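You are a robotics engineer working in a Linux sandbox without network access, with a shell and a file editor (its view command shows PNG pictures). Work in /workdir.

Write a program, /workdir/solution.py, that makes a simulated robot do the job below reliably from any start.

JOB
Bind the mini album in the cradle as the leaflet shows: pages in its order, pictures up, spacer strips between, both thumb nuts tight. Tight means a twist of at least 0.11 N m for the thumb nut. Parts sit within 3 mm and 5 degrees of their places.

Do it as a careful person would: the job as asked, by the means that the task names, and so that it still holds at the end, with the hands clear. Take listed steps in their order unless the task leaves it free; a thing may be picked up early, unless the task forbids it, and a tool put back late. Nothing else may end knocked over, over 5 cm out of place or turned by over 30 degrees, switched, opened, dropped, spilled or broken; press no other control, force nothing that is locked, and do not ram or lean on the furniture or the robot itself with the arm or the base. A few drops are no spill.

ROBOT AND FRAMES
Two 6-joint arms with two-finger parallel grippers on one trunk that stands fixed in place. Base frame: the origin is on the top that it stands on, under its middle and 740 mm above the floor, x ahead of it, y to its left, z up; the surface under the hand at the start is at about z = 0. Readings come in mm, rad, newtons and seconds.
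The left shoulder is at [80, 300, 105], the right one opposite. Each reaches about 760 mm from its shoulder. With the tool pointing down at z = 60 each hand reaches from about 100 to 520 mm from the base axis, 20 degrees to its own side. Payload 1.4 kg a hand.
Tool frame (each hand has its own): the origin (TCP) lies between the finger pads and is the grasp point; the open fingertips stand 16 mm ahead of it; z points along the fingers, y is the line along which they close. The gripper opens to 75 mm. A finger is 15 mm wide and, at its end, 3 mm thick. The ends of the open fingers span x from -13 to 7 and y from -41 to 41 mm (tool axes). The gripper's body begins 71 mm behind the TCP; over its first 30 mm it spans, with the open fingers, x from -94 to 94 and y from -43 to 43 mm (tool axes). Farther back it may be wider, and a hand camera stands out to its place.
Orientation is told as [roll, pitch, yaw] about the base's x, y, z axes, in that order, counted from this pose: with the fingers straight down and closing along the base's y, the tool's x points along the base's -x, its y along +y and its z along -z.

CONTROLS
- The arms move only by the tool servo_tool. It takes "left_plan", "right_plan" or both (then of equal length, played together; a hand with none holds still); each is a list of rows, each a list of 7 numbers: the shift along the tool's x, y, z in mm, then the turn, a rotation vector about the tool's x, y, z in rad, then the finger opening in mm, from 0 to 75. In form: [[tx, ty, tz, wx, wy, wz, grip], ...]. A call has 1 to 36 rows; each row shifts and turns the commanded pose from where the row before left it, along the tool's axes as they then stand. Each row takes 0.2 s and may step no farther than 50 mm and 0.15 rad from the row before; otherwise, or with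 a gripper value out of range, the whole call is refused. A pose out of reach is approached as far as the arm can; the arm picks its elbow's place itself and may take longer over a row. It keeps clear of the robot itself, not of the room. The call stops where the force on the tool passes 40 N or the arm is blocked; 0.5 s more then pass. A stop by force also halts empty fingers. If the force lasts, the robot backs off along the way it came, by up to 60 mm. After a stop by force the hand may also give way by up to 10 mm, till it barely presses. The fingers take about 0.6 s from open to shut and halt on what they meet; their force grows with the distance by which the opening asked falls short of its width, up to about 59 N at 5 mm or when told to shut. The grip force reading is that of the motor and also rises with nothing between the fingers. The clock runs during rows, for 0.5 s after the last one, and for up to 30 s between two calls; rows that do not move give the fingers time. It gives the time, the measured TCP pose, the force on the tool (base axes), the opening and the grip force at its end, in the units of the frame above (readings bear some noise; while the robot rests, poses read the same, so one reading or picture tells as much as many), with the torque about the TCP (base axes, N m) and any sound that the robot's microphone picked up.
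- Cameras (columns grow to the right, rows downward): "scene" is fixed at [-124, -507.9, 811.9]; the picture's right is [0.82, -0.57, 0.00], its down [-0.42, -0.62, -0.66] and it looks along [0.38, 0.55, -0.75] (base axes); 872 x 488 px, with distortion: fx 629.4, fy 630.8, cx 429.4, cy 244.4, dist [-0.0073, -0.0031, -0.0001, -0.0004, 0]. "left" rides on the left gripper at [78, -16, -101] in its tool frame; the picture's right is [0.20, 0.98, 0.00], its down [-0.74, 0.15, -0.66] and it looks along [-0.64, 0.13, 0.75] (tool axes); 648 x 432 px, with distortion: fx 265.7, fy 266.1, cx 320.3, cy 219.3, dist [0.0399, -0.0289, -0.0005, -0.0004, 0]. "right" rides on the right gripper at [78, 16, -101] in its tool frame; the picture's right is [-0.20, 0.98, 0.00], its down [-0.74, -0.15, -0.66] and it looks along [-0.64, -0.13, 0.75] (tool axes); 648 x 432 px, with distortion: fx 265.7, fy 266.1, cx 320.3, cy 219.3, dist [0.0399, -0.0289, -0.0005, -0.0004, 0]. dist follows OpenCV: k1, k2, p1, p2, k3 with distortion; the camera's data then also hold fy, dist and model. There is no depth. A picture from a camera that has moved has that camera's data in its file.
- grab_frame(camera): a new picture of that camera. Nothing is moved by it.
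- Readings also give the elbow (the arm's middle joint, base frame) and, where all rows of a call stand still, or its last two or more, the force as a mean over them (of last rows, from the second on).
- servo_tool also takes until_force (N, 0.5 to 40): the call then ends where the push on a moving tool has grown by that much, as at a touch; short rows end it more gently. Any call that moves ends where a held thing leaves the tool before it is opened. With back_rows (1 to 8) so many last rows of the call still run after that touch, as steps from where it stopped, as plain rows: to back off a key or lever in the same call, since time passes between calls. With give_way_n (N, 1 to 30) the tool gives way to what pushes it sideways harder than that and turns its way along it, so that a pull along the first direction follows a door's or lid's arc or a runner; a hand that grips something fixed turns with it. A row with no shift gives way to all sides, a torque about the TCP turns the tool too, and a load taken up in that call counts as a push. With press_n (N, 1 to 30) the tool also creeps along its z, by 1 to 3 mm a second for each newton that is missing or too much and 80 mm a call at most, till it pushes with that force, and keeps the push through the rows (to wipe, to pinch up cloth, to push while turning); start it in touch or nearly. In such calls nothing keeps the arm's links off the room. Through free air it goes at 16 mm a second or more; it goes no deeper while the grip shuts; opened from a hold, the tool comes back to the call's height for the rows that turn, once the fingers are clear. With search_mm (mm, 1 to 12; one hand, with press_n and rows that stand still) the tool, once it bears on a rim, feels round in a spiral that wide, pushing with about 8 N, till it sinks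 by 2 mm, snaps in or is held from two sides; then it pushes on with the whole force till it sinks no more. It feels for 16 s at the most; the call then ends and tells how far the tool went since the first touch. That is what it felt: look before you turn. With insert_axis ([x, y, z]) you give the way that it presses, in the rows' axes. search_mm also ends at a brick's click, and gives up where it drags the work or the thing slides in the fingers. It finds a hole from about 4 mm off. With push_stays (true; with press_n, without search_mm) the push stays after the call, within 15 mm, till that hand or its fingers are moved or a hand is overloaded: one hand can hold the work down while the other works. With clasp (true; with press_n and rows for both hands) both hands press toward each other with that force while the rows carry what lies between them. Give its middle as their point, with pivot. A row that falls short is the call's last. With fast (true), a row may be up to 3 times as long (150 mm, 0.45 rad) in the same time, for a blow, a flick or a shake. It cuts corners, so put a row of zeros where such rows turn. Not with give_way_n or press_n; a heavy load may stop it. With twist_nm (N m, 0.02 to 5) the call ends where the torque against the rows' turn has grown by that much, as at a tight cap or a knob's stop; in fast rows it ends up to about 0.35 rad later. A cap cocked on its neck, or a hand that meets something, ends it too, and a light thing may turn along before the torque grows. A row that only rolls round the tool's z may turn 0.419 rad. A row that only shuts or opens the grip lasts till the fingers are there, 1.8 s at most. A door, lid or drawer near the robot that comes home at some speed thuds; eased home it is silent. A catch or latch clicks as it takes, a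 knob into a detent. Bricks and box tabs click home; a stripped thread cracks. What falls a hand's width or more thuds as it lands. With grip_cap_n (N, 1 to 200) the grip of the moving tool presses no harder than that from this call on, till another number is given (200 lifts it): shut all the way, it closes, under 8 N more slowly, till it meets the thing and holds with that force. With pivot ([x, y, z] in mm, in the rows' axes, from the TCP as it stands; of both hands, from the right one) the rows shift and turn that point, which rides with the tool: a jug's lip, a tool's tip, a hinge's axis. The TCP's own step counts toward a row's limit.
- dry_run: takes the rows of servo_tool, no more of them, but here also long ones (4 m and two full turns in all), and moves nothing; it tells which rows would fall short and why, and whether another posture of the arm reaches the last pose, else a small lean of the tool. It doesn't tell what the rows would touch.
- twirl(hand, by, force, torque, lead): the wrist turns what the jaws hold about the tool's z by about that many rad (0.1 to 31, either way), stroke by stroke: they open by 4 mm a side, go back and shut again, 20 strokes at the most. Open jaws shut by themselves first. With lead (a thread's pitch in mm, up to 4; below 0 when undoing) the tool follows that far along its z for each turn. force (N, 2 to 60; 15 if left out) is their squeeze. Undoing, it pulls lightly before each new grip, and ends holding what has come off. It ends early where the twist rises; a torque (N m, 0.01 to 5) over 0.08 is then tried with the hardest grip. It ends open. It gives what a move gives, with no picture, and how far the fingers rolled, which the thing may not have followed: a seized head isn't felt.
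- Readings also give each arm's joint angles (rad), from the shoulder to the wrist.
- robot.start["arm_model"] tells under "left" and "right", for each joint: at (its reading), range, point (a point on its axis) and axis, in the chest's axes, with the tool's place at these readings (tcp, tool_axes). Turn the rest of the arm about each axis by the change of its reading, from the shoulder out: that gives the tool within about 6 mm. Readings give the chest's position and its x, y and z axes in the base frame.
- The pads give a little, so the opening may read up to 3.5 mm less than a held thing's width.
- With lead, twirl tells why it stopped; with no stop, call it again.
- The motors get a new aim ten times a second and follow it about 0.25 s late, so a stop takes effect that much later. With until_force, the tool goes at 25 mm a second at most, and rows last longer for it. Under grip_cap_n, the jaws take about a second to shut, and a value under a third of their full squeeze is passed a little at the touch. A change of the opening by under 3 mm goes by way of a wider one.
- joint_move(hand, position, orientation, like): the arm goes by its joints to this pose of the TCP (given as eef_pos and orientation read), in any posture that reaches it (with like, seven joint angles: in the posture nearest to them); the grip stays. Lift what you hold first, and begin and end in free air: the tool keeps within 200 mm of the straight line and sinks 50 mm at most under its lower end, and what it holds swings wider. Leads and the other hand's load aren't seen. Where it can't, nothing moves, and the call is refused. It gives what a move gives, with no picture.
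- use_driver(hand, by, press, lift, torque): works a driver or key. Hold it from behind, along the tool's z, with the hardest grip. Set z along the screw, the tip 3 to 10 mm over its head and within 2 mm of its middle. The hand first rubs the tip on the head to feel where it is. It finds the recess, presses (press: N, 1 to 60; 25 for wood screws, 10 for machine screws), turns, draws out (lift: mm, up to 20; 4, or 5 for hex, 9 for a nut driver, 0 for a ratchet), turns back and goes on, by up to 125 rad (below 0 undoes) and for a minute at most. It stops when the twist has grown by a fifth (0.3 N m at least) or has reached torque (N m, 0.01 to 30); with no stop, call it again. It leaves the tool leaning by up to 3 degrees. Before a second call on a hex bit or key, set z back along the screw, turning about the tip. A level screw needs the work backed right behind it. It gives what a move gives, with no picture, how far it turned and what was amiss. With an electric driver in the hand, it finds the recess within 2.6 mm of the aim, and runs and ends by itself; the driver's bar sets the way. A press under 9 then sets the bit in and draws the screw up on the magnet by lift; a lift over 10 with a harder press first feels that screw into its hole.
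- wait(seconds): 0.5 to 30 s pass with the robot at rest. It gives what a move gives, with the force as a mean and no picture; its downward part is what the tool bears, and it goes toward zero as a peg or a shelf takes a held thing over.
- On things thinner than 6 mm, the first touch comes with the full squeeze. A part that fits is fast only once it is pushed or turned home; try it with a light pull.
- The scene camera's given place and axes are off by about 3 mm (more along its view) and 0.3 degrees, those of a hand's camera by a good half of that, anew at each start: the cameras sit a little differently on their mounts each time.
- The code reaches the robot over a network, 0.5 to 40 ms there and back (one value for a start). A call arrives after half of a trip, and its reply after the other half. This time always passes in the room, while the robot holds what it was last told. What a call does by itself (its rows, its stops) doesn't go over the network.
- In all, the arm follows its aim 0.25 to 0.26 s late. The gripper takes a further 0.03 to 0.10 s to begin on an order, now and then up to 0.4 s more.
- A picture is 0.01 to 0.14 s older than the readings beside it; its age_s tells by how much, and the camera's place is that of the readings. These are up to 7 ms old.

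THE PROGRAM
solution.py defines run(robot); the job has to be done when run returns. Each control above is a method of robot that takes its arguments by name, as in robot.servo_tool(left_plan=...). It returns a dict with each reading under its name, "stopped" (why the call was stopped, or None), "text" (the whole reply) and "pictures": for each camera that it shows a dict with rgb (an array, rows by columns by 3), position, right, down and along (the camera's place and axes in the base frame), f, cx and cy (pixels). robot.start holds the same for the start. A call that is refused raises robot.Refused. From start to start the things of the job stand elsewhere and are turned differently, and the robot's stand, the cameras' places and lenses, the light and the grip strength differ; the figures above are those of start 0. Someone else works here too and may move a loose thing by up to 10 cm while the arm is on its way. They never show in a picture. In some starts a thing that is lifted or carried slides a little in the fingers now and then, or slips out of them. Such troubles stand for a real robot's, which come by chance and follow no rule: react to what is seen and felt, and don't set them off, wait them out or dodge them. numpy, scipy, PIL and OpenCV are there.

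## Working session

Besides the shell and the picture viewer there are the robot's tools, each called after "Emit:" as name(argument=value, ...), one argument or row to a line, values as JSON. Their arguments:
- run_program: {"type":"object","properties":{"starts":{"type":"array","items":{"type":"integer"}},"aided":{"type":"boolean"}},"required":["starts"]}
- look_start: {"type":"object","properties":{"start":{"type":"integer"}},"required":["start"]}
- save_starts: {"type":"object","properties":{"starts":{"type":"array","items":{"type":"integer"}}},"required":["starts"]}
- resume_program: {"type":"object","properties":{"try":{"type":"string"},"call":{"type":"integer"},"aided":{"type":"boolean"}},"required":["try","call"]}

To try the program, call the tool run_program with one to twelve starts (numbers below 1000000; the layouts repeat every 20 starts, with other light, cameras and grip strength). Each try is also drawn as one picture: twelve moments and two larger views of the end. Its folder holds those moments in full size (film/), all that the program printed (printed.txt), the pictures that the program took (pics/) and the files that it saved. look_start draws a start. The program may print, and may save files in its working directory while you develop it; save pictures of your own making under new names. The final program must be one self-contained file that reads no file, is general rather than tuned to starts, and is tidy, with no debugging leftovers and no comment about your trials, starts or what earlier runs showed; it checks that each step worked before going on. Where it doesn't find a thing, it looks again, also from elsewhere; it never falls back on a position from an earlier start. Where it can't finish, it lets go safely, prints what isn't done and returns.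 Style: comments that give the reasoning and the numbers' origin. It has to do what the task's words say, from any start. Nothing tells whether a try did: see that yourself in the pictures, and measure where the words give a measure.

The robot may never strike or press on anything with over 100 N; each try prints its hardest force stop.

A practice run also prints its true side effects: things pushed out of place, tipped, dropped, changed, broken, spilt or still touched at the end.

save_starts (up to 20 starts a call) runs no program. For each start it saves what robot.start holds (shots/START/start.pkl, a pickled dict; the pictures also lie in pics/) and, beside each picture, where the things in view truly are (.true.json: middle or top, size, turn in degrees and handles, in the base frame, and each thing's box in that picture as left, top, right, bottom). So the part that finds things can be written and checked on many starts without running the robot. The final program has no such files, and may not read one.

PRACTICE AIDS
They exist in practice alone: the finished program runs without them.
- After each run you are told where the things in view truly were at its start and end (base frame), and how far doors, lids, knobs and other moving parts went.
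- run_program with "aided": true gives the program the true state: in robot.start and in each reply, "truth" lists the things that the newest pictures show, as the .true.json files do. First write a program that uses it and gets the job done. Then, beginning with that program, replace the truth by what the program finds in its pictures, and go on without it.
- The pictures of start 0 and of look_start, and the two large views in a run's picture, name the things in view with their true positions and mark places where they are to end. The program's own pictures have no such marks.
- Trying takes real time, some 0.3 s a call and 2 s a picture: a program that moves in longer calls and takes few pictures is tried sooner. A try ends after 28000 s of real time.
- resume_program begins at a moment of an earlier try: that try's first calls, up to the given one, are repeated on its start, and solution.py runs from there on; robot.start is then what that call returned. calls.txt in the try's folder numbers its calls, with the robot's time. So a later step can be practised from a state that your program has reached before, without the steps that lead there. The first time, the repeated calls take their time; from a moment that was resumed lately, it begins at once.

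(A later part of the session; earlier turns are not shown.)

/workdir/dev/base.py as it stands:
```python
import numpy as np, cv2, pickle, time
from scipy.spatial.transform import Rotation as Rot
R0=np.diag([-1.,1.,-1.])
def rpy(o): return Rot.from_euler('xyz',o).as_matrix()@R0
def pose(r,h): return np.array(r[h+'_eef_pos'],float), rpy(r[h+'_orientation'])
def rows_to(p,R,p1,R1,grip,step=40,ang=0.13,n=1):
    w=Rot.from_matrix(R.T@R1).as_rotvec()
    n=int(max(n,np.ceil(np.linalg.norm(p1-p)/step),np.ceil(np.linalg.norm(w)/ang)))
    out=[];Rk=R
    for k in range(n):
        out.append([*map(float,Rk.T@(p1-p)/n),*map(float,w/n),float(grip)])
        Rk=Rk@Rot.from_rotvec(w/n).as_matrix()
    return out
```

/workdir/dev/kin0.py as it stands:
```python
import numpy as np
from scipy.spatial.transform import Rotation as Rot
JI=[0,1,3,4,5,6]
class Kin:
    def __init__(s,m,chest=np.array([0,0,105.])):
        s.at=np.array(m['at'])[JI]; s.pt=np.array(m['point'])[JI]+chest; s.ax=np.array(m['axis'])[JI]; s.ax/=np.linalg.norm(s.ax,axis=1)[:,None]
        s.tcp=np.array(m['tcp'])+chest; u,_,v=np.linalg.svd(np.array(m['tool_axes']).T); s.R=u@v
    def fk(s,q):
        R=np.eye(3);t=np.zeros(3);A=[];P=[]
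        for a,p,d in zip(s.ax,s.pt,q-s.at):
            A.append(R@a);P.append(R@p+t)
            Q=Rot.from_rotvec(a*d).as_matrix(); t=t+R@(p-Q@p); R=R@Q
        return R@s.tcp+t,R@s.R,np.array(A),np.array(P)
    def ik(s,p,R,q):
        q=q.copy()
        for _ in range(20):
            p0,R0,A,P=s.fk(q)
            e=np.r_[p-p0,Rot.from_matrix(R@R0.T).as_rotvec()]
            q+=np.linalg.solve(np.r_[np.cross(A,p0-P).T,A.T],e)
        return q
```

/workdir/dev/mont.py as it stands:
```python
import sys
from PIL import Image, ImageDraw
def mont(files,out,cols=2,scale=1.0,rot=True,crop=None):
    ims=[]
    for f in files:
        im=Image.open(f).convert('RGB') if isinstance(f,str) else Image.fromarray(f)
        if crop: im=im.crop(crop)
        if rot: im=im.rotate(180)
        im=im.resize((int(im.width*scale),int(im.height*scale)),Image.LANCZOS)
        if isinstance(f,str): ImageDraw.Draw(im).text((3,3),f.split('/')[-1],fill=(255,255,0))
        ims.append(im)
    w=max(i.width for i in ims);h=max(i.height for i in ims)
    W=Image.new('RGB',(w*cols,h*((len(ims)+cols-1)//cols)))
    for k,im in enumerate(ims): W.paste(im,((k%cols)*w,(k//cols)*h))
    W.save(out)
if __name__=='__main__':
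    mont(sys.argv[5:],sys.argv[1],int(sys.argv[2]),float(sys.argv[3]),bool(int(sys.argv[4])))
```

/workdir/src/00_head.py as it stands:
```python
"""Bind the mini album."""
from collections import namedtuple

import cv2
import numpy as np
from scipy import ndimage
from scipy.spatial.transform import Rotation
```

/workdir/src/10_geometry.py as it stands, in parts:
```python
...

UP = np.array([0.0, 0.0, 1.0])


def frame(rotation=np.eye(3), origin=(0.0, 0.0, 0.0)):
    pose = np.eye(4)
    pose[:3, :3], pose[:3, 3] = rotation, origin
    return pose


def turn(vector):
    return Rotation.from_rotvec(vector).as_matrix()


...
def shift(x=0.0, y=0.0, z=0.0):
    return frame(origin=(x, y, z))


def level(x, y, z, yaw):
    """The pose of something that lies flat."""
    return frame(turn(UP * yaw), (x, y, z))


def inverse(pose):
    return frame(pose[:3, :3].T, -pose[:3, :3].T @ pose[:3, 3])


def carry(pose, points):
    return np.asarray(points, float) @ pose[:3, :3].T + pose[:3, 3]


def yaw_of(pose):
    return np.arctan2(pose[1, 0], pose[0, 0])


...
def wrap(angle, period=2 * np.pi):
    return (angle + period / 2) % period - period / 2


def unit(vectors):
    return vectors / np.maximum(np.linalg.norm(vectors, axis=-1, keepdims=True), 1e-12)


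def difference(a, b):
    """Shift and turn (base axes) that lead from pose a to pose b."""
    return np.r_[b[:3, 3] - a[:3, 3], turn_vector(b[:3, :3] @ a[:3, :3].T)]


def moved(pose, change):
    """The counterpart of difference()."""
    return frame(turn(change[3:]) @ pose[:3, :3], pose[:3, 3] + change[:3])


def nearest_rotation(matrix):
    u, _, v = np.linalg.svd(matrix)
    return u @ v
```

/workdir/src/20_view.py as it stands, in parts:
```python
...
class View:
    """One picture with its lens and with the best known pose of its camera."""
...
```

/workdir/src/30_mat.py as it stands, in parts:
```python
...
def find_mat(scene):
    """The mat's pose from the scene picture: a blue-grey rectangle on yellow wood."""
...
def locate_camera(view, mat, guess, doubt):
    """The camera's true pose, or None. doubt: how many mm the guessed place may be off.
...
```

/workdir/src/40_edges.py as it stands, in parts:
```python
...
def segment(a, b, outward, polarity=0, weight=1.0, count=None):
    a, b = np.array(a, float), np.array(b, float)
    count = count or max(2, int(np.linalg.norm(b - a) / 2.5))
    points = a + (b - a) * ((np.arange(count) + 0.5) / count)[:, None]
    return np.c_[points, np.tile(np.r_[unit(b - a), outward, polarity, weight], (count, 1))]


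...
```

```bash
cd /workdir; ls runs/004_start0/pics | head -5; ls runs/004_start0/pics | wc -l; cat > /tmp/m.py <<'E'
import sys; sys.path.insert(0,'/workdir/dev')
from lib import *
am,log=pickle.load(open('/workdir/runs/004_start0/log.pkl','rb'))
for k,l in enumerate(log):
    if l[3] not in('small','rot'): print(k,l[0],l[3],l[4],np.round(l[5],2))
mont([np.asarray(log[k][2]['pictures'][log[k][0]]['rgb']) for k in (0,5,8,10,50,54)],'/tmp/a.png',2)
print(am)
E
python /tmp/m.py
```

```text
000_left.json
000_left.png
000_right.json
000_right.png
000_scene.json
214
0 left hi [335. 331. 100.] [ 0.    0.   -1.57]
1 left lo [335. 331.  62.] [ 0.    0.   -1.57]
2 left hi [225. 331. 100.] [ 0.    0.   -1.57]
3 left lo [225. 331.  62.] [ 0.    0.   -1.57]
4 left hi [225. 181. 100.] [ 0.    0.   -1.57]
5 left lo [225. 181.  62.] [ 0.    0.   -1.57]
6 left hi [335. 181. 100.] [ 0.    0.   -1.57]
7 left lo [335. 181.  62.] [ 0.    0.   -1.57]
8 left hi [355.  50. 100.] [ 0.    0.   -1.57]
9 left lo [355.  50.  62.] [ 0.    0.   -1.57]
10 left hi [230.  20. 100.] [ 0.    0.   -1.57]
11 left lo [230.  20.  72.] [ 0.    0.   -1.57]
42 left yaw [230.  20.  80.] [ 0.   0.  -2.9]
43 left yaw [230.  20.  80.] [ 0.   0.  -2.2]
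44 left yaw [230.  20.  80.] [ 0.   0.  -0.8]
45 left yaw [230.  20.  80.] [0 0 0]
46 left yaw [230.  20.  80.] [0.  0.  0.8]
47 left grip [300.  20.  80.] [0 0 0]
48 left grip [300.  20.  80.] [0 0 0]
49 left grip [300.  20.  80.] [0 0 0]
50 right hi [ 335. -295.  100.] [0.   0.   1.57]
51 right lo [ 335. -295.   62.] [0.   0.   1.57]
52 right hi [ 225. -295.  100.] [0.   0.   1.57]
53 right hi [ 182. -145.  100.] [0.   0.   1.57]
54 right lo [ 182. -145.   62.] [0.   0.   1.57]
55 right hi [ 290. -145.  100.] [0.   0.   1.57]
56 right lo [ 290. -145.   62.] [0.   0.   1.57]
57 right hi [ 380. -145.  100.] [0.   0.   1.57]
58 right lo [ 380. -145.   62.] [0.   0.   1.57]
59 right hi [355. -20. 100.] [0.   0.   1.57]
60 right lo [355. -20.  62.] [0.   0.   1.57]
61 right hi [230.  20. 100.] [0.   0.   1.57]
62 right lo [230.  20.  72.] [0.   0.   1.57]
93 right yaw [230.  20.  80.] [0.  0.  2.9]
94 right yaw [230.  20.  80.] [0.  0.  2.2]
95 right yaw [230.  20.  80.] [0.  0.  0.8]
96 right yaw [230.  20.  80.] [0 0 0]
97 right yaw [230.  20.  80.] [ 0.   0.  -0.8]
98 right grip [300.  20.  80.] [0 0 0]
99 right grip [300.  20.  80.] [0 0 0]
100 right grip [300.  20.  80.] [0 0 0]
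101 left side [300. 140.  60.] [ 0.    0.   -1.57]
102 left side [300. -40.  60.] [0.   0.   1.57]
103 left side [300. -40.  60.] [0.   0.   1.57]
{'left': {'at': [0.00419, 0.42656, 0.0, 1.36502, 1.34163, 1.56626, 0.00908], 'range': [[-2.58309, 3.01942], [-1.53589, 2.05949], [0.0, 0.0], [0.03491, 3.05433], [-1.53589, 1.53589], [0.03491, 3.10669], [-2.05949, 2.05949]], 'point': [[60.0, 300.0, -40.9], [80.0, 299.9, 0.0], [80.0, 299.9, 0.0], [189.2, 299.4, 240.4], [441.4, 298.4, 245.2], [481.6, 298.3, 171.6], [442.3, 298.3, 135.9]], 'axis': [[0.0, 0.0, -1.0], [0.0041, 1.0, 0.0], [0.0, 0.0, 0.0], [0.0041, 1.0, 0.0], [0.0041, 1.0, 0.0], [1.0, -0.0041, 0.0083], [-0.0083, 0.0046, 1.0]], 'slides': [False, False, False, False, False, False, False], 'tcp': [399.4, 297.4, 4.6], 'tool_axes': [[-1.0, -0.0049, -0.0083], [-0.0048, 1.0, -0.0046], [0.0083, -0.0046, -1.0]]}, 'right': {'at': [0.00419, 0.43284, 0.0, 1.27077, 1.4399, 1.56696, 0.0096], 'range': [[-2.58309, 3.01942], [-1.53589, 2.05949], [0.0, 0.0], [0.03491, 3.05433], [-1.53589, 1.53589], [0.03491, 3.10669], [-2.05949, 2.05949]], 'point': [[60.0, -300.0, -40.9], [80.0, -299.9, 0.0], [80.0, -299.9, 0.0], [190.7, -299.4, 239.7], [441.5, -298.3, 266.7], [480.9, -298.2, 192.6], [441.3, -298.2, 157.4]], 'axis': [[0.0, 0.0, 1.0], [-0.0043, 1.0, 0.0], [0.0, 0.0, 0.0], [-0.0043, 1.0, 0.0], [-0.0043, 1.0, 0.0], [-1.0, -0.0043, 0.0021], [-0.0021, 0.0038, -1.0]], 'slides': [False, False, False, False, False, False, False], 'tcp': [397.0, -297.5, 26.5], 'tool_axes': [[-1.0, 0.0054, 0.0021], [0.0054, 1.0, 0.0037], [-0.0021, 0.0038, -1.0]]}}
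```

View /tmp/a.png

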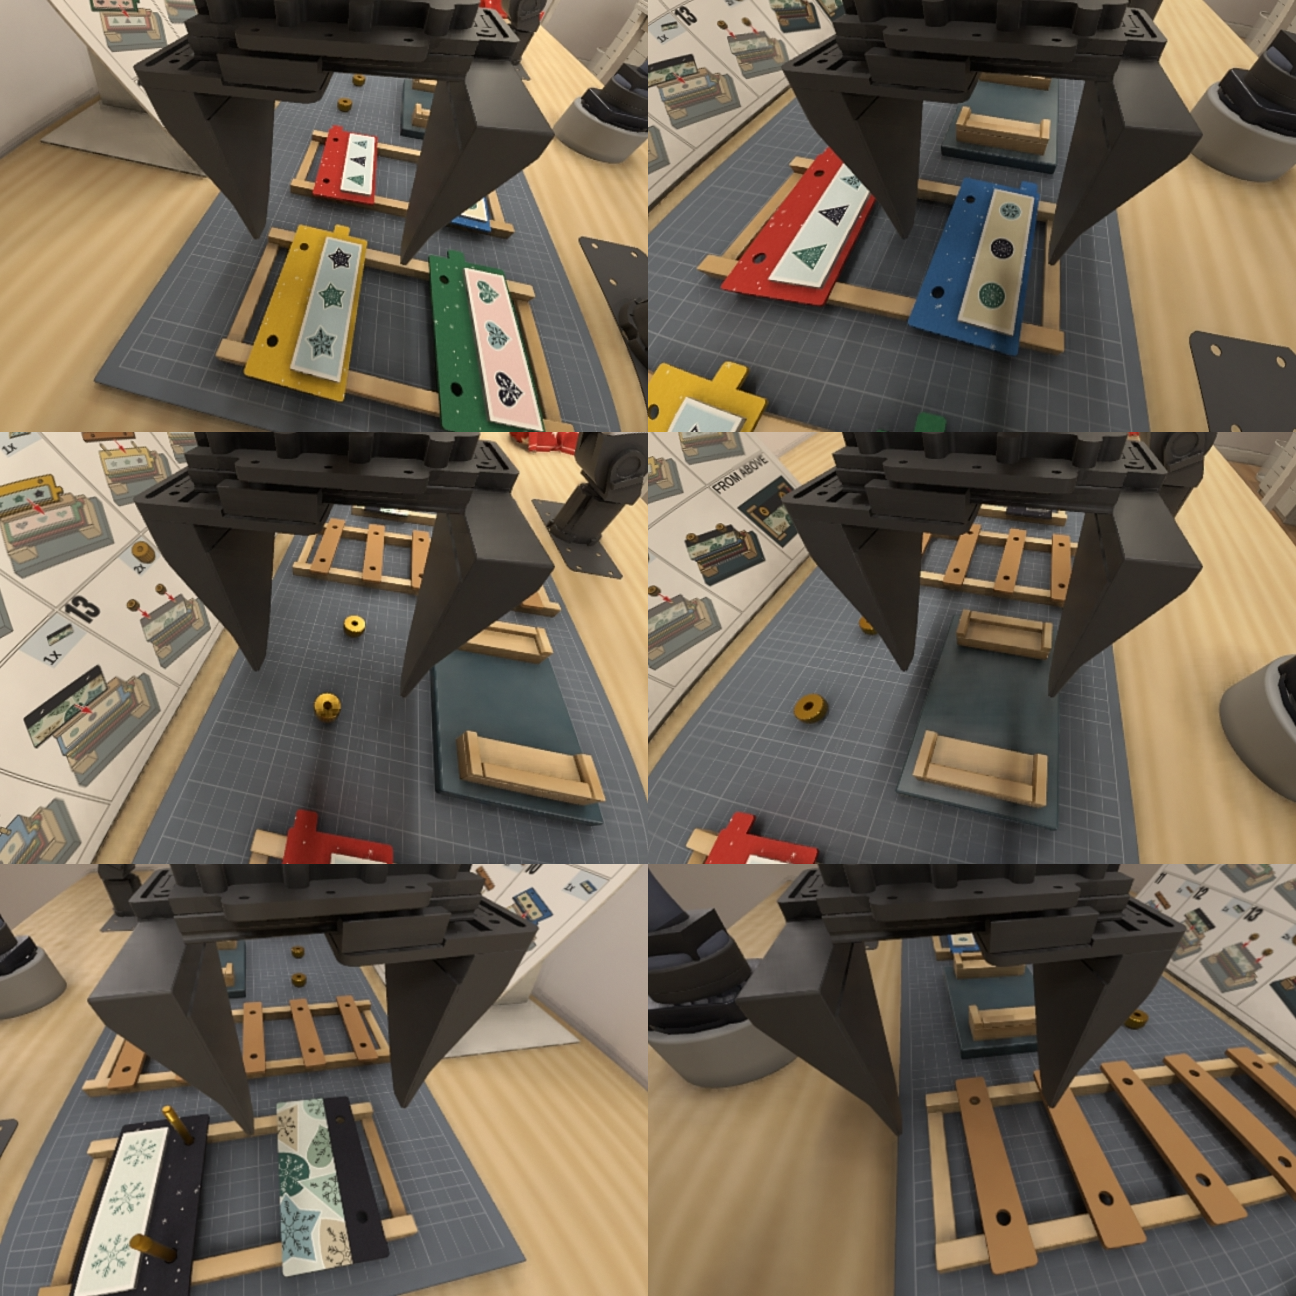

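```bash
cd /workdir; cat > /tmp/m.py <<'E'
import sys; sys.path.insert(0,'/workdir/dev')
from lib import *
from kin0 import *
from base import rpy
np.set_printoptions(precision=1,suppress=True,linewidth=200)
for s in (0,):
  am,log=pickle.load(open(f'/workdir/runs/004_start{s}/log.pkl','rb')); _,loc=pickle.load(open(f'/workdir/dev/loc{s}.pkl','rb'))
  L={l[0]:l for l in loc}
  for k,l in enumerate(log[:63+20]):
    h=l[0]; K=Kin(am[h]); q=np.array(l[1][h+'_joint angles'])[JI]
    qc=K.ik(l[4],rpy(l[5]),q)
    tp=''
    if k in L:
        _,_,_,r,p0,R0,p,R,i=L[k]; m=np.array([78,-16 if h=='left' else 16,-101.]); Rt=R@R0.T@rpy(l[1][h+'_orientation']); tp=p-Rt@m
    print(k,l[3],l[4],'err',np.array(l[1][h+'_eef_pos'])-l[4],'q-qc',(q-qc)*1e3,'true',tp,'F',np.array(l[1][h+'_contact_force']), round(l[1]['clock'],1))
E
python /tmp/m.py
```

```text
0 hi [335. 331. 100.] err [-0.4 -0.1  0.1] q-qc [-2.4  2.6 -2.5  5.3 -3.8  1.4] true [334.8 332.5  98.5] F [ 4.  -1.7 -0.5] 3.1
1 lo [335. 331.  62.] err [-0.2 -0.4  2.5] q-qc [-0.4 -6.  -3.5  7.9 -1.8  1.4] true [335.1 332.7  63.3] F [1.3 0.2 1.8] 3.9
2 hi [225. 331. 100.] err [ 0.5 -0.2  0.3] q-qc [-3.8  0.2 -1.   1.2 -3.8 -7. ] true [226.3 334.2  98.2] F [ 1.9 -0.1  2.2] 5.0
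3 lo [225. 331.  62.] err [0.  0.5 0.6] q-qc [-3.8 -2.  -1.6  3.  -3.8 -7. ] true [225.8 334.1  60.8] F [ 2.3 -0.4  1.6] 5.7
4 hi [225. 181. 100.] err [ 0.1 -0.9 -1.6] q-qc [ 0.8 -0.3  6.8 -8.  -3.8 -0.5] true [231.2 196.8  98.8] F [-2.9  3.  -2.5] 7.0
5 lo [225. 181.  62.] err [-0.4 -1.4  0.1] q-qc [ 4.8  0.4 -1.1  1.2 -3.8  0.5] true [230.5 197.3  63. ] F [-1.2  1.1  1.2] 7.8
6 hi [335. 181. 100.] err [-0.7 -1.5  0.4] q-qc [ 5.9 -2.6  1.6 -4.6  2.2  9.7] true [338.1 192.5 100.7] F [-4.8  2.4 -1.5] 8.9
7 lo [335. 181.  62.] err [-1.  -1.3  2. ] q-qc [ 3.9 -4.  -1.9  4.3  2.2 10.7] true [337.4 193.2  64.7] F [ 0.  -0.6  1.3] 9.6
8 hi [355.  50. 100.] err [-0.3 -1.2 -0.9] q-qc [ 1.3 -1.2  4.7 -6.  -1.8 -1.9] true [361.7  66.   99. ] F [-6.3  5.7 -2.1] 10.9
9 lo [355.  50.  62.] err [-0.5 -1.1  0.5] q-qc [ 1.3  1.8 -5.4  4.1 -1.8  0.1] true [360.8  66.6  62.1] F [ 2.3 -2.5  1.9] 11.7
10 hi [230.  20. 100.] err [ 0.  -1.9 -0.2] q-qc [ 1.5  8.  -8.3  2.7 -3.8 -1.8] true [241.6  39.3  98.5] F [ 3.6 -6.   1.3] 13.0
11 lo [230.  20.  72.] err [-0.3 -0.7  1.8] q-qc [ 1.5  0.1 -5.9  7.2 -3.8  0.2] true [240.8  41.   73.4] F [-0.9  1.4  1.8] 13.7
12 small [231.  20.  72.] err [-1. -1.  1.] q-qc [ 1.9  2.3 -6.4  6.5 -3.8  2.7] true [241.5  40.6  72.5] F [ 1.5 -2.2  1.2] 14.4
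13 small [232.  20.  72.] err [-0.9 -0.1  0.1] q-qc [ 1.3  1.5 -2.9  3.8 -3.8  3.1] true [242.   41.6  71.8] F [-3.   3.8 -0.9] 15.1
14 small [233.  20.  72.] err [-1.5 -0.4  0.7] q-qc [ 1.7 -0.3 -3.4  5.1 -1.8  5.5] true [242.8  41.   72.2] F [-2.   3.8 -1.1] 15.8
15 small [232.  20.  72.] err [-0.5 -0.4  0.8] q-qc [-0.7  1.5 -5.9  3.8 -1.8  3.1] true [242.8  41.   72.2] F [-3.5  3.9 -0.9] 16.6
16 small [231.  20.  72.] err [-0.2 -1.   0.9] q-qc [ 0.9  3.3 -8.4  6.5 -1.8  2.7] true [242.8  41.   72.2] F [-1.6  0.3  0.6] 17.3
17 small [230.  20.  72.] err [-0.5 -0.3 -0.4] q-qc [ 1.5  5.1 -5.9  5.2 -1.8  0.2] true [241.8  41.9  71. ] F [-0.6  2.6 -1.1] 18.0
18 small [230.  21.  72.] err [-0.8 -0.7 -0.7] q-qc [ 0.7  7.5 -5.6  5.5 -1.8  1.5] true [241.6  42.7  70.3] F [ 2.7 -3.1 -0.3] 18.7
19 small [230.  22.  72.] err [-1.1 -0.9 -0.3] q-qc [ 2.   6.9 -6.2  6.8 -1.8  2.8] true [241.1  43.3  70.9] F [ 2.8 -4.1  0.9] 19.5
20 small [230.  23.  72.] err [-0.8  0.  -1. ] q-qc [ 2.3  5.3 -2.9  4.1 -1.8  4.1] true [240.4  44.7  70.3] F [ 2.6 -4.5  0.6] 20.2
21 small [230.  22.  72.] err [-0.8 -0.1 -0.7] q-qc [ 1.   3.9 -1.2  2.8 -1.8  2.8] true [240.8  44.   70.8] F [-1.1  1.5 -1.8] 20.9
22 small [230.  21.  72.] err [-0.3 -0.6  0.5] q-qc [-0.3  0.5 -3.6  3.5 -1.8  1.5] true [241.8  42.3  72.1] F [-2.7  4.5 -1.7] 21.6
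23 small [230.  20.  72.] err [ 0.1 -1.   0.8] q-qc [-0.5  0.1 -3.9  2.2 -1.8  0.2] true [242.3  41.2  72.3] F [-1.4  3.7 -0.4] 22.4
24 small [230.  20.  73.] err [ 0.  -0.9  0.3] q-qc [-0.5  0.7 -2.7  0.4 -1.8  0.2] true [242.4  41.1  72.7] F [-2.1  4.3 -1.4] 23.1
25 small [230.  20.  74.] err [ 0.2 -1.2  0.4] q-qc [-0.5  1.3 -4.4 -0.4 -1.8  0.2] true [242.4  41.   73.7] F [-1.4  3.4 -1.4] 23.8
26 small [230.  20.  75.] err [ 0.1 -1.1  0.3] q-qc [-0.5  1.8 -5.2  0.8 -1.8  0.2] true [242.5  41.2  74.5] F [-1.8  3.7 -1.5] 24.5
27 small [230.  20.  74.] err [ 0.2 -1.1  1.1] q-qc [-0.5  1.3 -6.4  3.6 -1.8  0.2] true [242.4  41.2  74.4] F [0.3 0.3 1.3] 25.2
28 small [230.  20.  73.] err [-0.1 -0.6  1.3] q-qc [-0.5  0.7 -5.7  7.4 -1.8  0.2] true [242.1  41.8  73.7] F [ 0.4 -0.4 -0.3] 25.9
29 small [230.  20.  72.] err [-0.7 -0.4  1.3] q-qc [ 1.5  0.1 -7.9  7.2 -1.8  0.2] true [241.8  41.9  73. ] F [-1.2  2.7  1.2] 26.7
30 rot [230.  20.  72.] err [ 0.1  0.1 -0.6] q-qc [-2.6  5.6 -3.7  3.7 -7.6 -7.8] true [242.8  43.   70.4] F [ 3.2 -4.8  1.2] 27.4
31 rot [230.  20.  72.] err [ 0.2 -0.4 -0.9] q-qc [-0.8  4.8 -3.4  1.1 -2.5 -3.7] true [242.7  42.8  69.9] F [ 3.8 -6.5  0.3] 28.1
32 rot [230.  20.  72.] err [ 0.4 -0.3  0.5] q-qc [ 0.4  0.6 -1.7 -1.3  1.4  2.2] true [242.1  41.4  71.8] F [-2.6  3.6 -0.1] 28.8
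33 rot [230.  20.  72.] err [ 0.9 -1.1  0.8] q-qc [ 1.5 -0.9 -1.9 -2.8  7.2  7.2] true [242.7  41.   72.2] F [ 0.6 -2.   1.6] 29.5
34 rot [230.  20.  72.] err [ 0.7 -0.9 -0.4] q-qc [-0.7  4.2 -3.   0.5 -0.   3. ] true [242.9  41.   71.6] F [-3.1  5.1 -2.7] 30.3
35 rot [230.  20.  72.] err [ 0.3 -1.4 -0.1] q-qc [ 0.2 -0.8  1.  -6.3 -2.1 -0.4] true [242.9  40.6  72. ] F [-3.2  7.3 -1.5] 31.0
36 rot [230.  20.  72.] err [ 0.6 -0.5 -0.6] q-qc [ -0.7  13.2 -14.   11.5   1.    3. ] true [242.4  41.   71.2] F [ 1.4 -5.5  0.6] 31.7
37 rot [230.  20.  72.] err [ 0.1  0.1 -0.9] q-qc [ 1.5  9.1 -7.9  7.2  7.2  8.2] true [241.9  42.3  70.3] F [-1.9  2.  -2.1] 32.4
38 rot [230.  20.  72.] err [ 1.  -0.1 -0.6] q-qc [-1.4  7.6 -6.7  6.6  2.2 -5.6] true [242.2  41.7  70.8] F [-2.6  3.7 -2.7] 33.2
39 rot [230.  20.  72.] err [ 0.5 -0.7 -0.3] q-qc [ 0.8  8.1 -8.7  6.   2.2 -2.5] true [242.3  41.1  71.3] F [-1.6  3.1 -1. ] 33.9
40 rot [230.  20.  72.] err [ 0.6 -0.4 -0.4] q-qc [-1.4  7.6 -8.7  6.6  2.2  6.4] true [242.3  41.5  71. ] F [ 2.2 -6.6  1.7] 34.6
41 rot [230.  20.  72.] err [ 0.1 -0.7 -0.8] q-qc [ 1.5 11.1 -8.9  7.2  2.2  5.2] true [243.   41.9  70.7] F [ 3.1 -3.   1.6] 35.3
42 yaw [230.  20.  80.] err [-0.3  0.6 -0.9] q-qc [-1.1  3.4 -1.2  2.3  0.2  4.9] true [243.9  42.   73.9] F [-1.7  3.4 -2.5] 38.1
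43 yaw [230.  20.  80.] err [ 0.6 -0.9 -0.1] q-qc [-1.5  1.9 -2.4 -0.1 -1.8 -8.5] true [244.3  40.5  77.9] F [-2.1  5.5 -2.4] 39.9
44 yaw [230.  20.  80.] err [ 1.  -0.6 -0.5] q-qc [-1.6  4.4 -3.7 -0.2 -1.8 -8.6] true [239.4  40.   79.2] F [ 2.2 -2.   0.1] 42.6
45 yaw [230.  20.  80.] err [ 0.2 -0.3 -0.9] q-qc [-0.3  7.6 -6.5  4.4  0.2 -2.3] true [236.   38.   77.5] F [ 2.4 -3.9 -1. ] 44.5
46 yaw [230.  20.  80.] err [-0.5  0.1 -0.9] q-qc [ 0.4  3.  -0.3  0.8  0.2 -5.7] true [234.9  37.4  74.7] F [-0.7  1.  -0.1] 46.5
47 grip [300.  20.  80.] err [ 0.9 -0.6  0.2] q-qc [-0.3 -1.1  2.1 -6.5  2.2  5.6] true [304.7  35.6  79.4] F [-4.1  3.6 -1.7] 48.5
48 grip [300.  20.  80.] err [ 1.2 -0.8 -0.5] q-qc [-0.3  3.9 -4.9 -1.5  2.2  5.6] true [305.2  35.2  78.8] F [ 0.3 -0.9  0.5] 49.8
49 grip [300.  20.  80.] err [ 0.5 -0.6 -1.2] q-qc [-0.3  3.9 -2.9 -1.5  2.2  1.6] true [304.5  36.   78.1] F [ 1.1 -0.7 -0.3] 50.7
50 hi [ 335. -295.  100.] err [-0.2 -0.3  0.3] q-qc [ -1.2   9.  -10.5  10.    0.2   5.5] true [ 335.5 -290.5  101.6] F [ 4.2 -0.3  0.8] 55.9
51 lo [ 335. -295.   62.] err [ 0.2 -0.1  1.8] q-qc [ -1.2   4.6 -12.2  12.2   0.2   5.5] true [ 336.  -290.4   65.4] F [ 0.4 -0.7  2.5] 56.6
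52 hi [ 225. -295.  100.] err [ 1.9 -0.1  0.2] q-qc [ -5.6   6.3  -4.1  -1.7  -3.8 -12.8] true [ 227.9 -288.9  101.2] F [ 2.6 -0.4  2.3] 57.8
53 hi [ 182. -145.  100.] err [-1.6 -1.4  0.6] q-qc [-1.8 -4.7  1.3  8.9 -8.7 -9. ] true [ 175.8 -133.7   98.8] F [-2.2 -3.8 -1.3] 59.1
54 lo [ 182. -145.   62.] err [-1.4 -0.1  1.8] q-qc [ 0.2 -5.  -3.4  9.  -8.7 -5. ] true [ 176.7 -132.5   62.2] F [0.3 0.1 2.3] 59.8
55 hi [ 290. -145.  100.] err [-0.7 -0.3 -1.1] q-qc [-3.2 -2.5  5.9 -2.9 -4.7  2.6] true [ 287.6 -134.4   98.6] F [-4.3 -3.4 -2.2] 60.9
56 lo [ 290. -145.   62.] err [-1.3  0.3  1.2] q-qc [ 0.8 -2.4 -2.7  6.6 -4.7  4.6] true [ 287.3 -134.7   62.9] F [0.3 0.1 2.6] 61.6
57 hi [ 380. -145.  100.] err [-1.7  0.5  1. ] q-qc [ 2.7 -4.7  1.7  1.6 -3.8  5.5] true [ 377.6 -134.9  101.2] F [-5.6 -3.  -2. ] 62.8
58 lo [ 380. -145.   62.] err [-1.3  0.8  1.9] q-qc [ 2.7 -0.9 -8.2 10.7 -3.8  7.5] true [ 378.  -134.8   64. ] F [2.6 1.7 0.8] 63.5
59 hi [355. -20. 100.] err [-0.6  1.   0.6] q-qc [ 0.9 -0.3 -5.3  3.1 -6.7 -6.4] true [351.2  -6.2  98.7] F [-6.9 -6.6 -3.3] 64.8
60 lo [355. -20.  62.] err [-1.9 -0.1  0.3] q-qc [ 0.9  0.8 -0.3  7.1 -6.7 -5.4] true [349.9  -8.   59.2] F [6.6 6.9 1. ] 65.5
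61 hi [230.  20. 100.] err [-1.2  0.8 -0.7] q-qc [ 0.2  2.  -3.2  1.7 -8.7 -6. ] true [222.8  34.8  94.7] F [-0.7 -3.7 -3.8] 66.9
62 lo [230.  20.  72.] err [-1.7 -0.7  1.2] q-qc [ 0.2 -4.  -0.2  5.7 -8.7 -5. ] true [222.2  33.2  69.2] F [1.1 3.6 0.7] 67.6
63 small [231.  20.  72.] err [-2.7 -0.7  0.9] q-qc [ 2.5 -3.8  2.5  4.8 -8.7 -2.8] true [222.2  33.   68.7] F [-1.  -3.2 -0.9] 68.3
64 small [232.  20.  72.] err [-2.6  0.3  1.3] q-qc [ 3.7 -3.5  0.2  3.9 -8.7 -0.5] true [223.2  33.7  69.2] F [-3.8 -4.9 -1.4] 69.0
65 small [233.  20.  72.] err [-2.4  0.1  1.4] q-qc [ 2.  -5.3  2.9  3.  -8.7  0.7] true [224.3  33.4  69.1] F [-3.1 -5.3 -1.3] 69.8
66 small [232.  20.  72.] err [-2.  -0.4  0.5] q-qc [-0.3 -3.5  2.2  1.9 -8.7 -0.5] true [224.2  33.   68.4] F [-1.8 -4.2 -0.2] 70.5
67 small [231.  20.  72.] err [-1.7  0.5  0.9] q-qc [ 1.5 -1.8 -2.5  2.8 -8.7 -2.8] true [224.3  33.5  68.8] F [-0.2 -1.6 -0.1] 71.2
68 small [230.  20.  72.] err [-1.6 -0.2  0.4] q-qc [ 0.2 -0.  -0.2  3.7 -8.7 -5. ] true [223.8  32.6  67.9] F [2.2 4.  2. ] 71.9
69 small [230.  21.  72.] err [-1.6 -0.2  0.6] q-qc [-0.8 -3.8  2.6  3.8 -8.7 -6.1] true [223.9  33.3  68.5] F [-1.8 -3.4 -0.9] 72.6
70 small [230.  22.  72.] err [-1.4  0.2  1.3] q-qc [ 0.1 -4.5  1.3  1.8 -8.7 -5.1] true [224.1  35.1  69.1] F [-3.4 -5.9 -2.3] 73.4
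71 small [230.  23.  72.] err [-0.9  1.1  1.8] q-qc [-0.9 -4.3 -1.9  1.8 -8.7 -6.1] true [224.6  37.   69.6] F [0.5 1.1 1.4] 74.2
72 small [230.  22.  72.] err [-1.3  1.2  1.4] q-qc [ 0.1 -0.5 -3.7  3.8 -8.7 -5.1] true [224.2  36.5  69.1] F [1.3 1.1 0.5] 74.9
73 small [230.  21.  72.] err [-1.3 -0.3 -0.5] q-qc [-0.8  1.2  0.6  3.8 -8.7 -4.1] true [223.2  34.1  66.8] F [1.6 5.9 1.2] 75.6
74 small [230.  20.  72.] err [-1.8  0.  -0.3] q-qc [ 0.2  1.  -1.2  5.7 -8.7 -3. ] true [223.   33.1  66.9] F [2.8 5.9 1.1] 76.4
75 small [230.  20.  73.] err [-1.7  0.  -0.4] q-qc [ 0.2  0.4  2.3  1.9 -8.7 -3. ] true [223.1  33.1  67.9] F [1.8 5.7 1. ] 77.1
76 small [230.  20.  74.] err [-1.7 -0.2 -1.3] q-qc [ 0.2  0.7  5.7 -1.9 -8.7 -3. ] true [223.1  33.1  68. ] F [ 0.3  1.6 -1.3] 77.8
77 small [230.  20.  75.] err [-1.8  0.  -1.2] q-qc [ 0.2 -1.   5.2 -2.7 -8.7 -3. ] true [223.1  33.1  68.9] F [ 0.2  0.6 -1.7] 78.5
78 small [230.  20.  74.] err [-1.7  0.  -0.5] q-qc [ 0.2  0.7  3.7  1.1 -8.7 -3. ] true [223.   33.1  68.9] F [1.3 3.2 1.2] 79.2
79 small [230.  20.  73.] err [-2.  -0.8 -0.3] q-qc [ 0.2 -1.6  3.3  3.9 -8.7 -3. ] true [222.7  32.5  68.1] F [1.1 4.7 0.8] 80.0
80 small [230.  20.  72.] err [-1.8 -0.6  0.5] q-qc [ 0.2 -0.  -0.2  5.7 -8.7 -3. ] true [222.7  32.9  68.2] F [1.3 3.2 1.6] 80.7
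81 rot [230.  20.  72.] err [-1.  -0.6  0.9] q-qc [ 2.7 -3.6  2.7  2.8  2.3  1.5] true [223.3  32.9  68.7] F [-3.4 -7.  -2.4] 81.4
82 rot [230.  20.  72.] err [-0.3 -0.2  1.3] q-qc [ 2.1 -7.4  4.8 -4.3  4.3  5.2] true [224.3  33.7  69.1] F [-2.2 -3.7 -1.7] 82.1
```

```bash
cd /workdir; python - <<'E'
import re
s=open('src/10_geometry.py').read()
s=s.replace('''    return Rotation.from_rotvec(vector).as_matrix()''','''    return cv2.Rodrigues(np.array(vector, float))[0]''')
s=s.replace('''def inverse(pose):''','''def upright(x, y, z, yaw):
    """The pose of a tool whose fingers point straight down."""
    return level(x, y, z, yaw) @ FINGERS_DOWN


def raised(pose, height):
    return shift(z=height) @ pose


def inverse(pose):''')
s=s.replace('''UP = np.array([0.0, 0.0, 1.0])
''','''UP = np.array([0.0, 0.0, 1.0])
FINGERS_DOWN = np.diag([-1.0, 1.0, -1.0, 1.0])  # the tool at orientation [0, 0, 0]
''')
open('src/10_geometry.py','w').write(s)
E
cat > src/50_arm.py <<'E'
# ---------------------------------------------------------------------------
# The arms
# ---------------------------------------------------------------------------

WIDE_OPEN = 75.0
FINGERTIP = 16.0  # the fingertips stand this far ahead of the TCP

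# The fingers' outlines as the hand's camera sees them, measured in pictures: which finger (-1 on
# the camera's side), both ends (tool axes, y outward from the finger's inner face), outward direction.
FINGER_LINES = [(-1, (7.1, 2.7, 11.5), (7.4, 6.9, -13.0), (0, 1, 0)),
                (-1, (7.8, 9.6, -20.5), (7.8, 22.3, -51.0), (0, 1, 0)),
                (1, (8.0, 1.5, 11.5), (8.0, 6.0, -14.0), (0, 1, 0)),
                (1, (8.1, 8.7, -20.5), (8.2, 18.8, -45.0), (0, 1, 0)),
                (-1, (-9.4, -0.4, 9.5), (-52.9, 2.3, -38.5), (-1, 0, 0)),
                (1, (-9.4, -0.4, 9.5), (-52.9, 2.3, -38.5), (-1, 0, 0)),
                (1, (-2.0, 0.0, 15.1), (3.0, 0.0, 15.1), (0, 0, 1))]
FINGER_HULLS = [[(8, 0, 15), (8, 2.5, 15), (-6, 0, 15), (8, 9.5, -20), (8, 0, -20), (-36, 0, -20)],
                [(8, 9.5, -20), (8, 0, -20), (-36, 0, -20), (8, 27, -56), (10, 27, -70), (-75, 0, -62)]]


class Chain:
    """An arm's joints and links, as robot.start tells them."""

    TURNING = [0, 1, 3, 4, 5, 6]  # the third of the seven joints is fixed

    def __init__(self, start, name):
        model = start["arm_model"][name]
        chest = frame(nearest_rotation(np.array(start["chest axes"]).T), start["chest position"])
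        self.at = np.array(model["at"])[self.TURNING]
        self.low, self.high = (np.array(model["range"])[self.TURNING] + (0.02, -0.02)).T
        self.points = carry(chest, model["point"])[self.TURNING]
        self.axes = unit(np.array(model["axis"])[self.TURNING] @ chest[:3, :3].T)
        self.tool = chest @ frame(nearest_rotation(np.array(model["tool_axes"]).T), model["tcp"])

    def pose(self, joints):
        """The tool's pose, and how it changes with each joint (6 x 6)."""
        pose, axes, points = np.eye(4), [], []
        for axis, point, angle in zip(self.axes, self.points, joints - self.at):
            axes.append(pose[:3, :3] @ axis)
            points.append(carry(pose, point))
            rotation = turn(axis * angle)
            pose = pose @ frame(rotation, point - rotation @ point)
        pose = pose @ self.tool
        return pose, np.c_[np.cross(axes, pose[:3, 3] - points), axes].T


class TrueChain:
    """Where the tool truly is at given joint readings, learnt from the pictures of the mat.

    The unknowns: each joint's zero (6), the arm's foot's shift (3) and turn (3), and the sag of
    shoulder and elbow (2). Their usual values and spreads come from calibrating against the grid.
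    """

    USUAL = np.r_[np.radians([0, 0.45, 0.3, 0, 0, 0]), 0, 0, 0, np.radians([0, -1.1, 0, 0.3, 0.3])]
    SPREAD = np.r_[np.radians([1, 1, 1, 5, 2, 3]), 20, 12, 6, np.radians([0.5, 0.6, 1, 0.3, 0.3])]
    SCATTER = np.array([0.6, 0.6, 0.6, 0.004, 0.004, 0.004])  # backlash that no model explains

    def __init__(self, chain):
        self.chain = chain
        self.errors = self.USUAL.copy()
        self.covariance = np.diag(self.SPREAD ** 2)
        self.rest = np.zeros(6)  # what the model left unexplained in the newest picture

    def model(self, joints):
        """The pose, and how it changes with the joints and with the unknowns."""
        levers = -self.chain.pose(joints)[1][2, 1:3] / 300
        joints = joints + self.errors[:6] + np.r_[0, self.errors[12:] * levers, 0, 0, 0]
        pose, by_joint = self.chain.pose(joints)
        foot, rotation = self.chain.points[0], turn(self.errors[9:12])
        by_foot = np.eye(6)
        by_foot[:3, 3:] = np.cross(np.eye(3), pose[:3, 3] - foot).T
        pose = frame(rotation, foot - rotation @ foot + self.errors[6:9]) @ pose
        return pose, by_joint, np.c_[by_joint, by_foot, by_joint[:, 1:3] * levers]

    def pose(self, joints):
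        return moved(self.model(joints)[0], self.rest)

    def doubt(self, joints):
        """By how many mm the predicted place may be off."""
        slope = self.model(joints)[2][:3]
        return 1 + np.sqrt(np.trace(slope @ self.covariance @ slope.T))

    def learn(self, sightings):
        """Fit the unknowns to pairs of joint readings and true poses, the newest last."""
        for _ in range(2 if len(sightings) > 8 else 4):
            normal_matrix = np.diag(1 / self.SPREAD ** 2)
            gradient = (self.USUAL - self.errors) / self.SPREAD ** 2
            for joints, seen in sightings:
                pose, _, slope = self.model(joints)
                slope = slope / self.SCATTER[:, None]
                normal_matrix += slope.T @ slope
                gradient += slope.T @ (difference(pose, seen) / self.SCATTER)
            self.covariance = np.linalg.inv(normal_matrix)
            self.errors = self.errors + self.covariance @ gradient
        self.rest = difference(self.model(joints)[0], seen)

    def solve(self, goal, joints):
        """The readings near the given ones that put the tool there; at a joint's limit the turn gives way."""
        weight = np.array([1, 1, 1, 15, 15, 5])
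        for _ in range(12):
            pose, slope, _ = self.model(joints)
            error, slope = difference(moved(pose, self.rest), goal) * weight, slope * weight[:, None]
            step = np.linalg.lstsq(slope, error, rcond=None)[0]
            stuck = ((joints <= self.chain.low) & (step < 0)) | ((joints >= self.chain.high) & (step > 0))
            step = np.linalg.lstsq(slope * ~stuck, error, rcond=None)[0]
            joints = np.clip(joints + step / max(1, np.abs(step).max() / 0.4), self.chain.low, self.chain.high)
            if np.abs(step).max() < 1e-4:
                break
        return joints

    def posture(self, goal, joints):
        """Like solve(), for a goal that may lie far off: first aim the shoulder and the wrist's roll."""
        joints, foot = joints.copy(), self.chain.points[0]
        now, then = (np.arctan2(*(pose[:3, 3] - foot)[1::-1]) for pose in (self.pose(joints), goal))
        joints[0] += wrap(then - now) * np.sign(self.chain.axes[0, 2])
        pose, slope, _ = self.model(joints)
        roll = yaw_of(inverse(pose) @ goal) * np.sign(slope[3:, 5] @ pose[:3, 2])
        joints[5] = wrap(joints[5] + roll)
        return self.solve(goal, np.clip(joints, self.chain.low, self.chain.high))


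class Arm:
    """One arm with its gripper and camera. All poses are true ones, not those that it reads."""

    def __init__(self, robot, name):
        self.robot, self.name = robot, name
        self.side = 1 if name == "left" else -1
        self.chain = Chain(robot.start, name)
        self.true = TrueChain(self.chain)
        self.reading = robot.start
        self.command = self.read_pose()  # the rows of servo_tool go on from the last commanded pose
        self.grip = WIDE_OPEN
        self.mat = None
        self.told_mount = inverse(self.command) @ View(robot.start["pictures"][name]).told
        self.mount = self.told_mount
        self.finger_views, self.sightings = [], []

    def read(self, what):
        return np.array(self.reading[f"{self.name}_{what}"], float)

    def read_pose(self):
        rotation = Rotation.from_euler("xyz", self.read("orientation")).as_matrix()
        return frame(rotation, self.read("eef_pos")) @ FINGERS_DOWN

    @property
    def joints(self):
        return self.read("joint angles")[Chain.TURNING]

    @property
    def pose(self):
        return self.true.pose(self.joints)

    @property
    def opening(self):
        return float(self.read("opening"))

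    def nearest(self, goal):
        """The pose that the tool would reach when sent to the goal."""
        return self.true.pose(self.true.posture(goal, self.joints))

    # -- moving --

    def go(self, *goals, pace=35.0, fine=False, **options):
        """Along straight lines through the goals, pace mm a row. Tells whether nothing stopped it.

        Friction holds the joints a little off their command. A fine move keeps that lag, so that
        a small step is commanded as just that step.
        """
        path, joints = [], self.joints
        for goal in goals:
            end = self.true.posture(goal, joints)
            a, b = self.true.pose(joints)[:3, 3], self.true.pose(end)[:3, 3]
            swing = np.linalg.norm(self.true.model(joints)[1][3:] @ (end - joints))
            count = int(np.ceil(max(np.linalg.norm(b - a) / pace, swing / 0.11, 1)))
            for part in np.arange(1, count + 1) / count:
                between = joints + part * (end - joints)
                between = self.true.solve(frame(self.true.pose(between)[:3, :3], a + part * (b - a)), between)
                path.append(self.chain.pose(between)[0])
            joints = end
        lag = difference(self.chain.pose(self.joints)[0], self.command)
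        shares = np.ones(len(path)) if fine else np.linspace(1, 0, len(path) + 1)[1:]
        done = self.play([moved(pose, lag * share) for pose, share in zip(path, shares)], **options)
        if done and not fine:
            # Part of the lag is lasting (sag, or a command that the robot has set back).
            self.command = moved(self.command, 0.3 * difference(self.command, self.read_pose()))
        return done

    def play(self, poses, **options):
        rows = []
        for pose in poses:
            change = difference(self.command, pose)
            count = int(max(np.linalg.norm(change[:3]) / 48, np.linalg.norm(change[3:]) / 0.145)) + 1
            for _ in range(count):
                axes = self.command[:3, :3]
                rows.append([*(change[:3] @ axes / count), *(change[3:] @ axes / count), self.grip])
                self.command = moved(self.command, change / count)
        for first in range(0, len(rows), 36):
            plan = np.array(rows[first:first + 36]).tolist()
            self.reading = self.robot.servo_tool(**{self.name + "_plan": plan}, **options)
            if self.reading["stopped"]:
                break
        astray = difference(self.command, self.read_pose())
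        if self.reading["stopped"] or np.linalg.norm(astray[:3]) > 8 or np.linalg.norm(astray[3:]) > 0.06:
            self.command = self.read_pose()
        return not self.reading["stopped"]

    def set_grip(self, opening, **options):
        self.grip = float(np.clip(opening, 0, WIDE_OPEN))
        return self.play([self.command], **options)

    # -- seeing --

    def finger_frames(self, opening):
        """For each finger, how to take points from its table into the tool's frame."""
        sides = {finger: finger * self.side for finger in (-1, 1)}
        return {finger: frame(np.diag([1, y, 1]), (0, y * opening / 2, 0)) for finger, y in sides.items()}

    def calibrate_mount(self, view):
        """The camera sits up to 5 mm off its told place; the open fingers in its pictures show where."""
        view = copy(view)
        view.pose = self.told_mount
        self.finger_views.append(view)
        frames = self.finger_frames(WIDE_OPEN)
        rows = np.vstack([segment(*carry(frames[finger], (a, b)), frames[finger][:3, :3] @ out, 1)
                          for finger, a, b, out in FINGER_LINES])
        result = fit(lambda eye: rows, self.finger_views, np.eye(4), (2, 1.2, 2, 0.002, 0.002, 0.002),
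                     reaches=(10, 7, 5, 3, 2, 2))
        self.mount = inverse(result.pose) @ self.told_mount

    def free_pixels(self, view):
        """The mask of what the gripper leaves in view."""
        reach = max(45, self.opening / 2 + 27)
        hulls = [carry(place, hull) for place in self.finger_frames(self.opening).values() for hull in FINGER_HULLS]
        hulls.append([(x, y * reach, z) for x, z in ((10, -60), (-75, -60), (10, -90), (-75, -110)) for y in (-1, 1)])
        free = np.ones(view.rgb.shape[:2], np.uint8)
        for hull in hulls:
            local = carry(inverse(self.mount), hull)
            uv = local[:, :2] / local[:, 2:] * view.focal + view.centre
            cv2.fillConvexPoly(free, cv2.convexHull(np.round(uv).astype(np.int32)), 0)
        return cv2.erode(free, np.ones((7, 7), np.uint8))

    def look(self):
        """A new picture. If view.sure, the grid in it has told where the camera and the tool are."""
        self.reading = self.robot.grab_frame(camera=self.name)
        view = View(self.reading["pictures"][self.name])
        if self.opening > WIDE_OPEN - 0.5 and len(self.finger_views) < 5:
            self.calibrate_mount(view)
        view.free = self.free_pixels(view)
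        # Before anything is learnt, the place that the tool reads is the best guess.
        expected = self.pose if self.sightings else self.read_pose()
        doubt = self.true.doubt(self.joints) if self.sightings else 12.0

        def guess(rotation):
            axes = expected[:3, :3] if rotation is None else rotation @ self.mount[:3, :3].T
            return frame(axes, expected[:3, 3]) @ self.mount

        camera = locate_camera(view, self.mat, guess, doubt)
        view.sure = camera is not None
        view.pose = camera if view.sure else guess(None)
        if view.sure:
            # Of several sightings in one posture only the newest counts.
            self.sightings = [old for old in self.sightings[-40:] if np.abs(old[0] - self.joints).max() > 0.15]
            self.sightings.append((self.joints, camera))
            self.true.learn([(joints, seen @ inverse(self.mount)) for joints, seen in self.sightings])
        return view
E
sed -i 's/^from collections import namedtuple/from collections import namedtuple\nfrom copy import copy/' src/00_head.py
cat > /tmp/t.py <<'E'
import sys,time; sys.path.insert(0,'/workdir/dev')
from lib import *
class Rob:
    def __init__(s,st): s.start=st; s.next=st
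    def grab_frame(s,camera): return s.next
for s in (0,18):
    st=pickle.load(open(f'/workdir/shots/{s}/start.pkl','rb')); am,log=pickle.load(open(f'/workdir/runs/004_start{s}/log.pkl','rb'))
    if s==0: print(st.keys())
    rob=Rob(st); mat=find_mat(View(st['pictures']['scene'])); print(mat[:3,3],yaw_of(mat))
    arms={h:Arm(rob,h) for h in('left','right')}; ims=[]
    for h,a in arms.items():
        a.mat=mat; v=a.look(); print(h,v.sure,a.pose[:3,3]-a.read_pose()[:3,3],(a.mount-a.told_mount)[:3,3])
        ims.append((v.rgb*(1+.0*v.free[...,None])+60*(1-v.free[...,None])*np.array([1,0,0])).clip(0,255).astype(np.uint8))
    for k,l in enumerate(log[:101]):
        if l[3] in('small','rot'): continue
        a=arms[l[0]]; rob.next=a.reading=l[2]; p=a.pose; d=a.true.doubt(a.joints); t=time.time(); v=a.look()
        print(k,l[0],l[3],v.sure,'doubt %.1f'%d,difference(p,a.pose)*[1,1,1,57,57,57],(a.mount-a.told_mount)[:3,3],'%.2f s'%(time.time()-t))
        if k in(48,49,98,100): ims.append((v.rgb+60*(1-v.free[...,None])*np.array([1,0,0])).clip(0,255).astype(np.uint8))
    for a in arms.values(): print(a.true.errors*np.r_[[57.3]*6,1,1,1,[57.3]*5])
mont(ims,'/tmp/a.png',2)
E
python /tmp/t.py
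```

```text
dict_keys(['stopped', 'text', 'clock', 'left_eef_pos', 'left_orientation', 'left_contact_force', 'left_moment', 'left_opening', 'left_finger_force', 'left_joint angles', 'left_elbow', 'right_eef_pos', 'right_orientation', 'right_contact_force', 'right_moment', 'right_opening', 'right_finger_force', 'right_joint angles', 'right_elbow', 'chest position', 'chest axes', 'pictures', 'arm_model'])
[286.69  16.14   8.  ] -0.004003139647361642
left True [-2.57 -4.61  0.58] [ 2.81 -0.3  -0.86]
right True [-4.5  -4.12 -0.11] [-2.5  -0.63  0.41]Traceback (most recent call last):
  File "/tmp/t.py", line 16, in <module>
    a=arms[l[0]]; rob.next=a.reading=l[2]; p=a.pose; d=a.true.doubt(a.joints); t=time.time(); v=a.look()
                                             ^^^^^^
  File "/workdir/src/50_arm.py", line 151, in pose
    return self.true.pose(self.joints)
                          ^^^^^^^^^^^
  File "/workdir/src/50_arm.py", line 147, in joints
    return self.read("joint angles")[Chain.TURNING]
           ~~~~~~~~~^^^^^^^^^^^^^^^^
  File "/workdir/src/50_arm.py", line 139, in read
    return np.array(self.reading[f"{self.name}_{what}"], float)
                    ~~~~~~~~~~~~^^^^^^^^^^^^^^^^^^^^^^^
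KeyError: 'left_joint angles'
```

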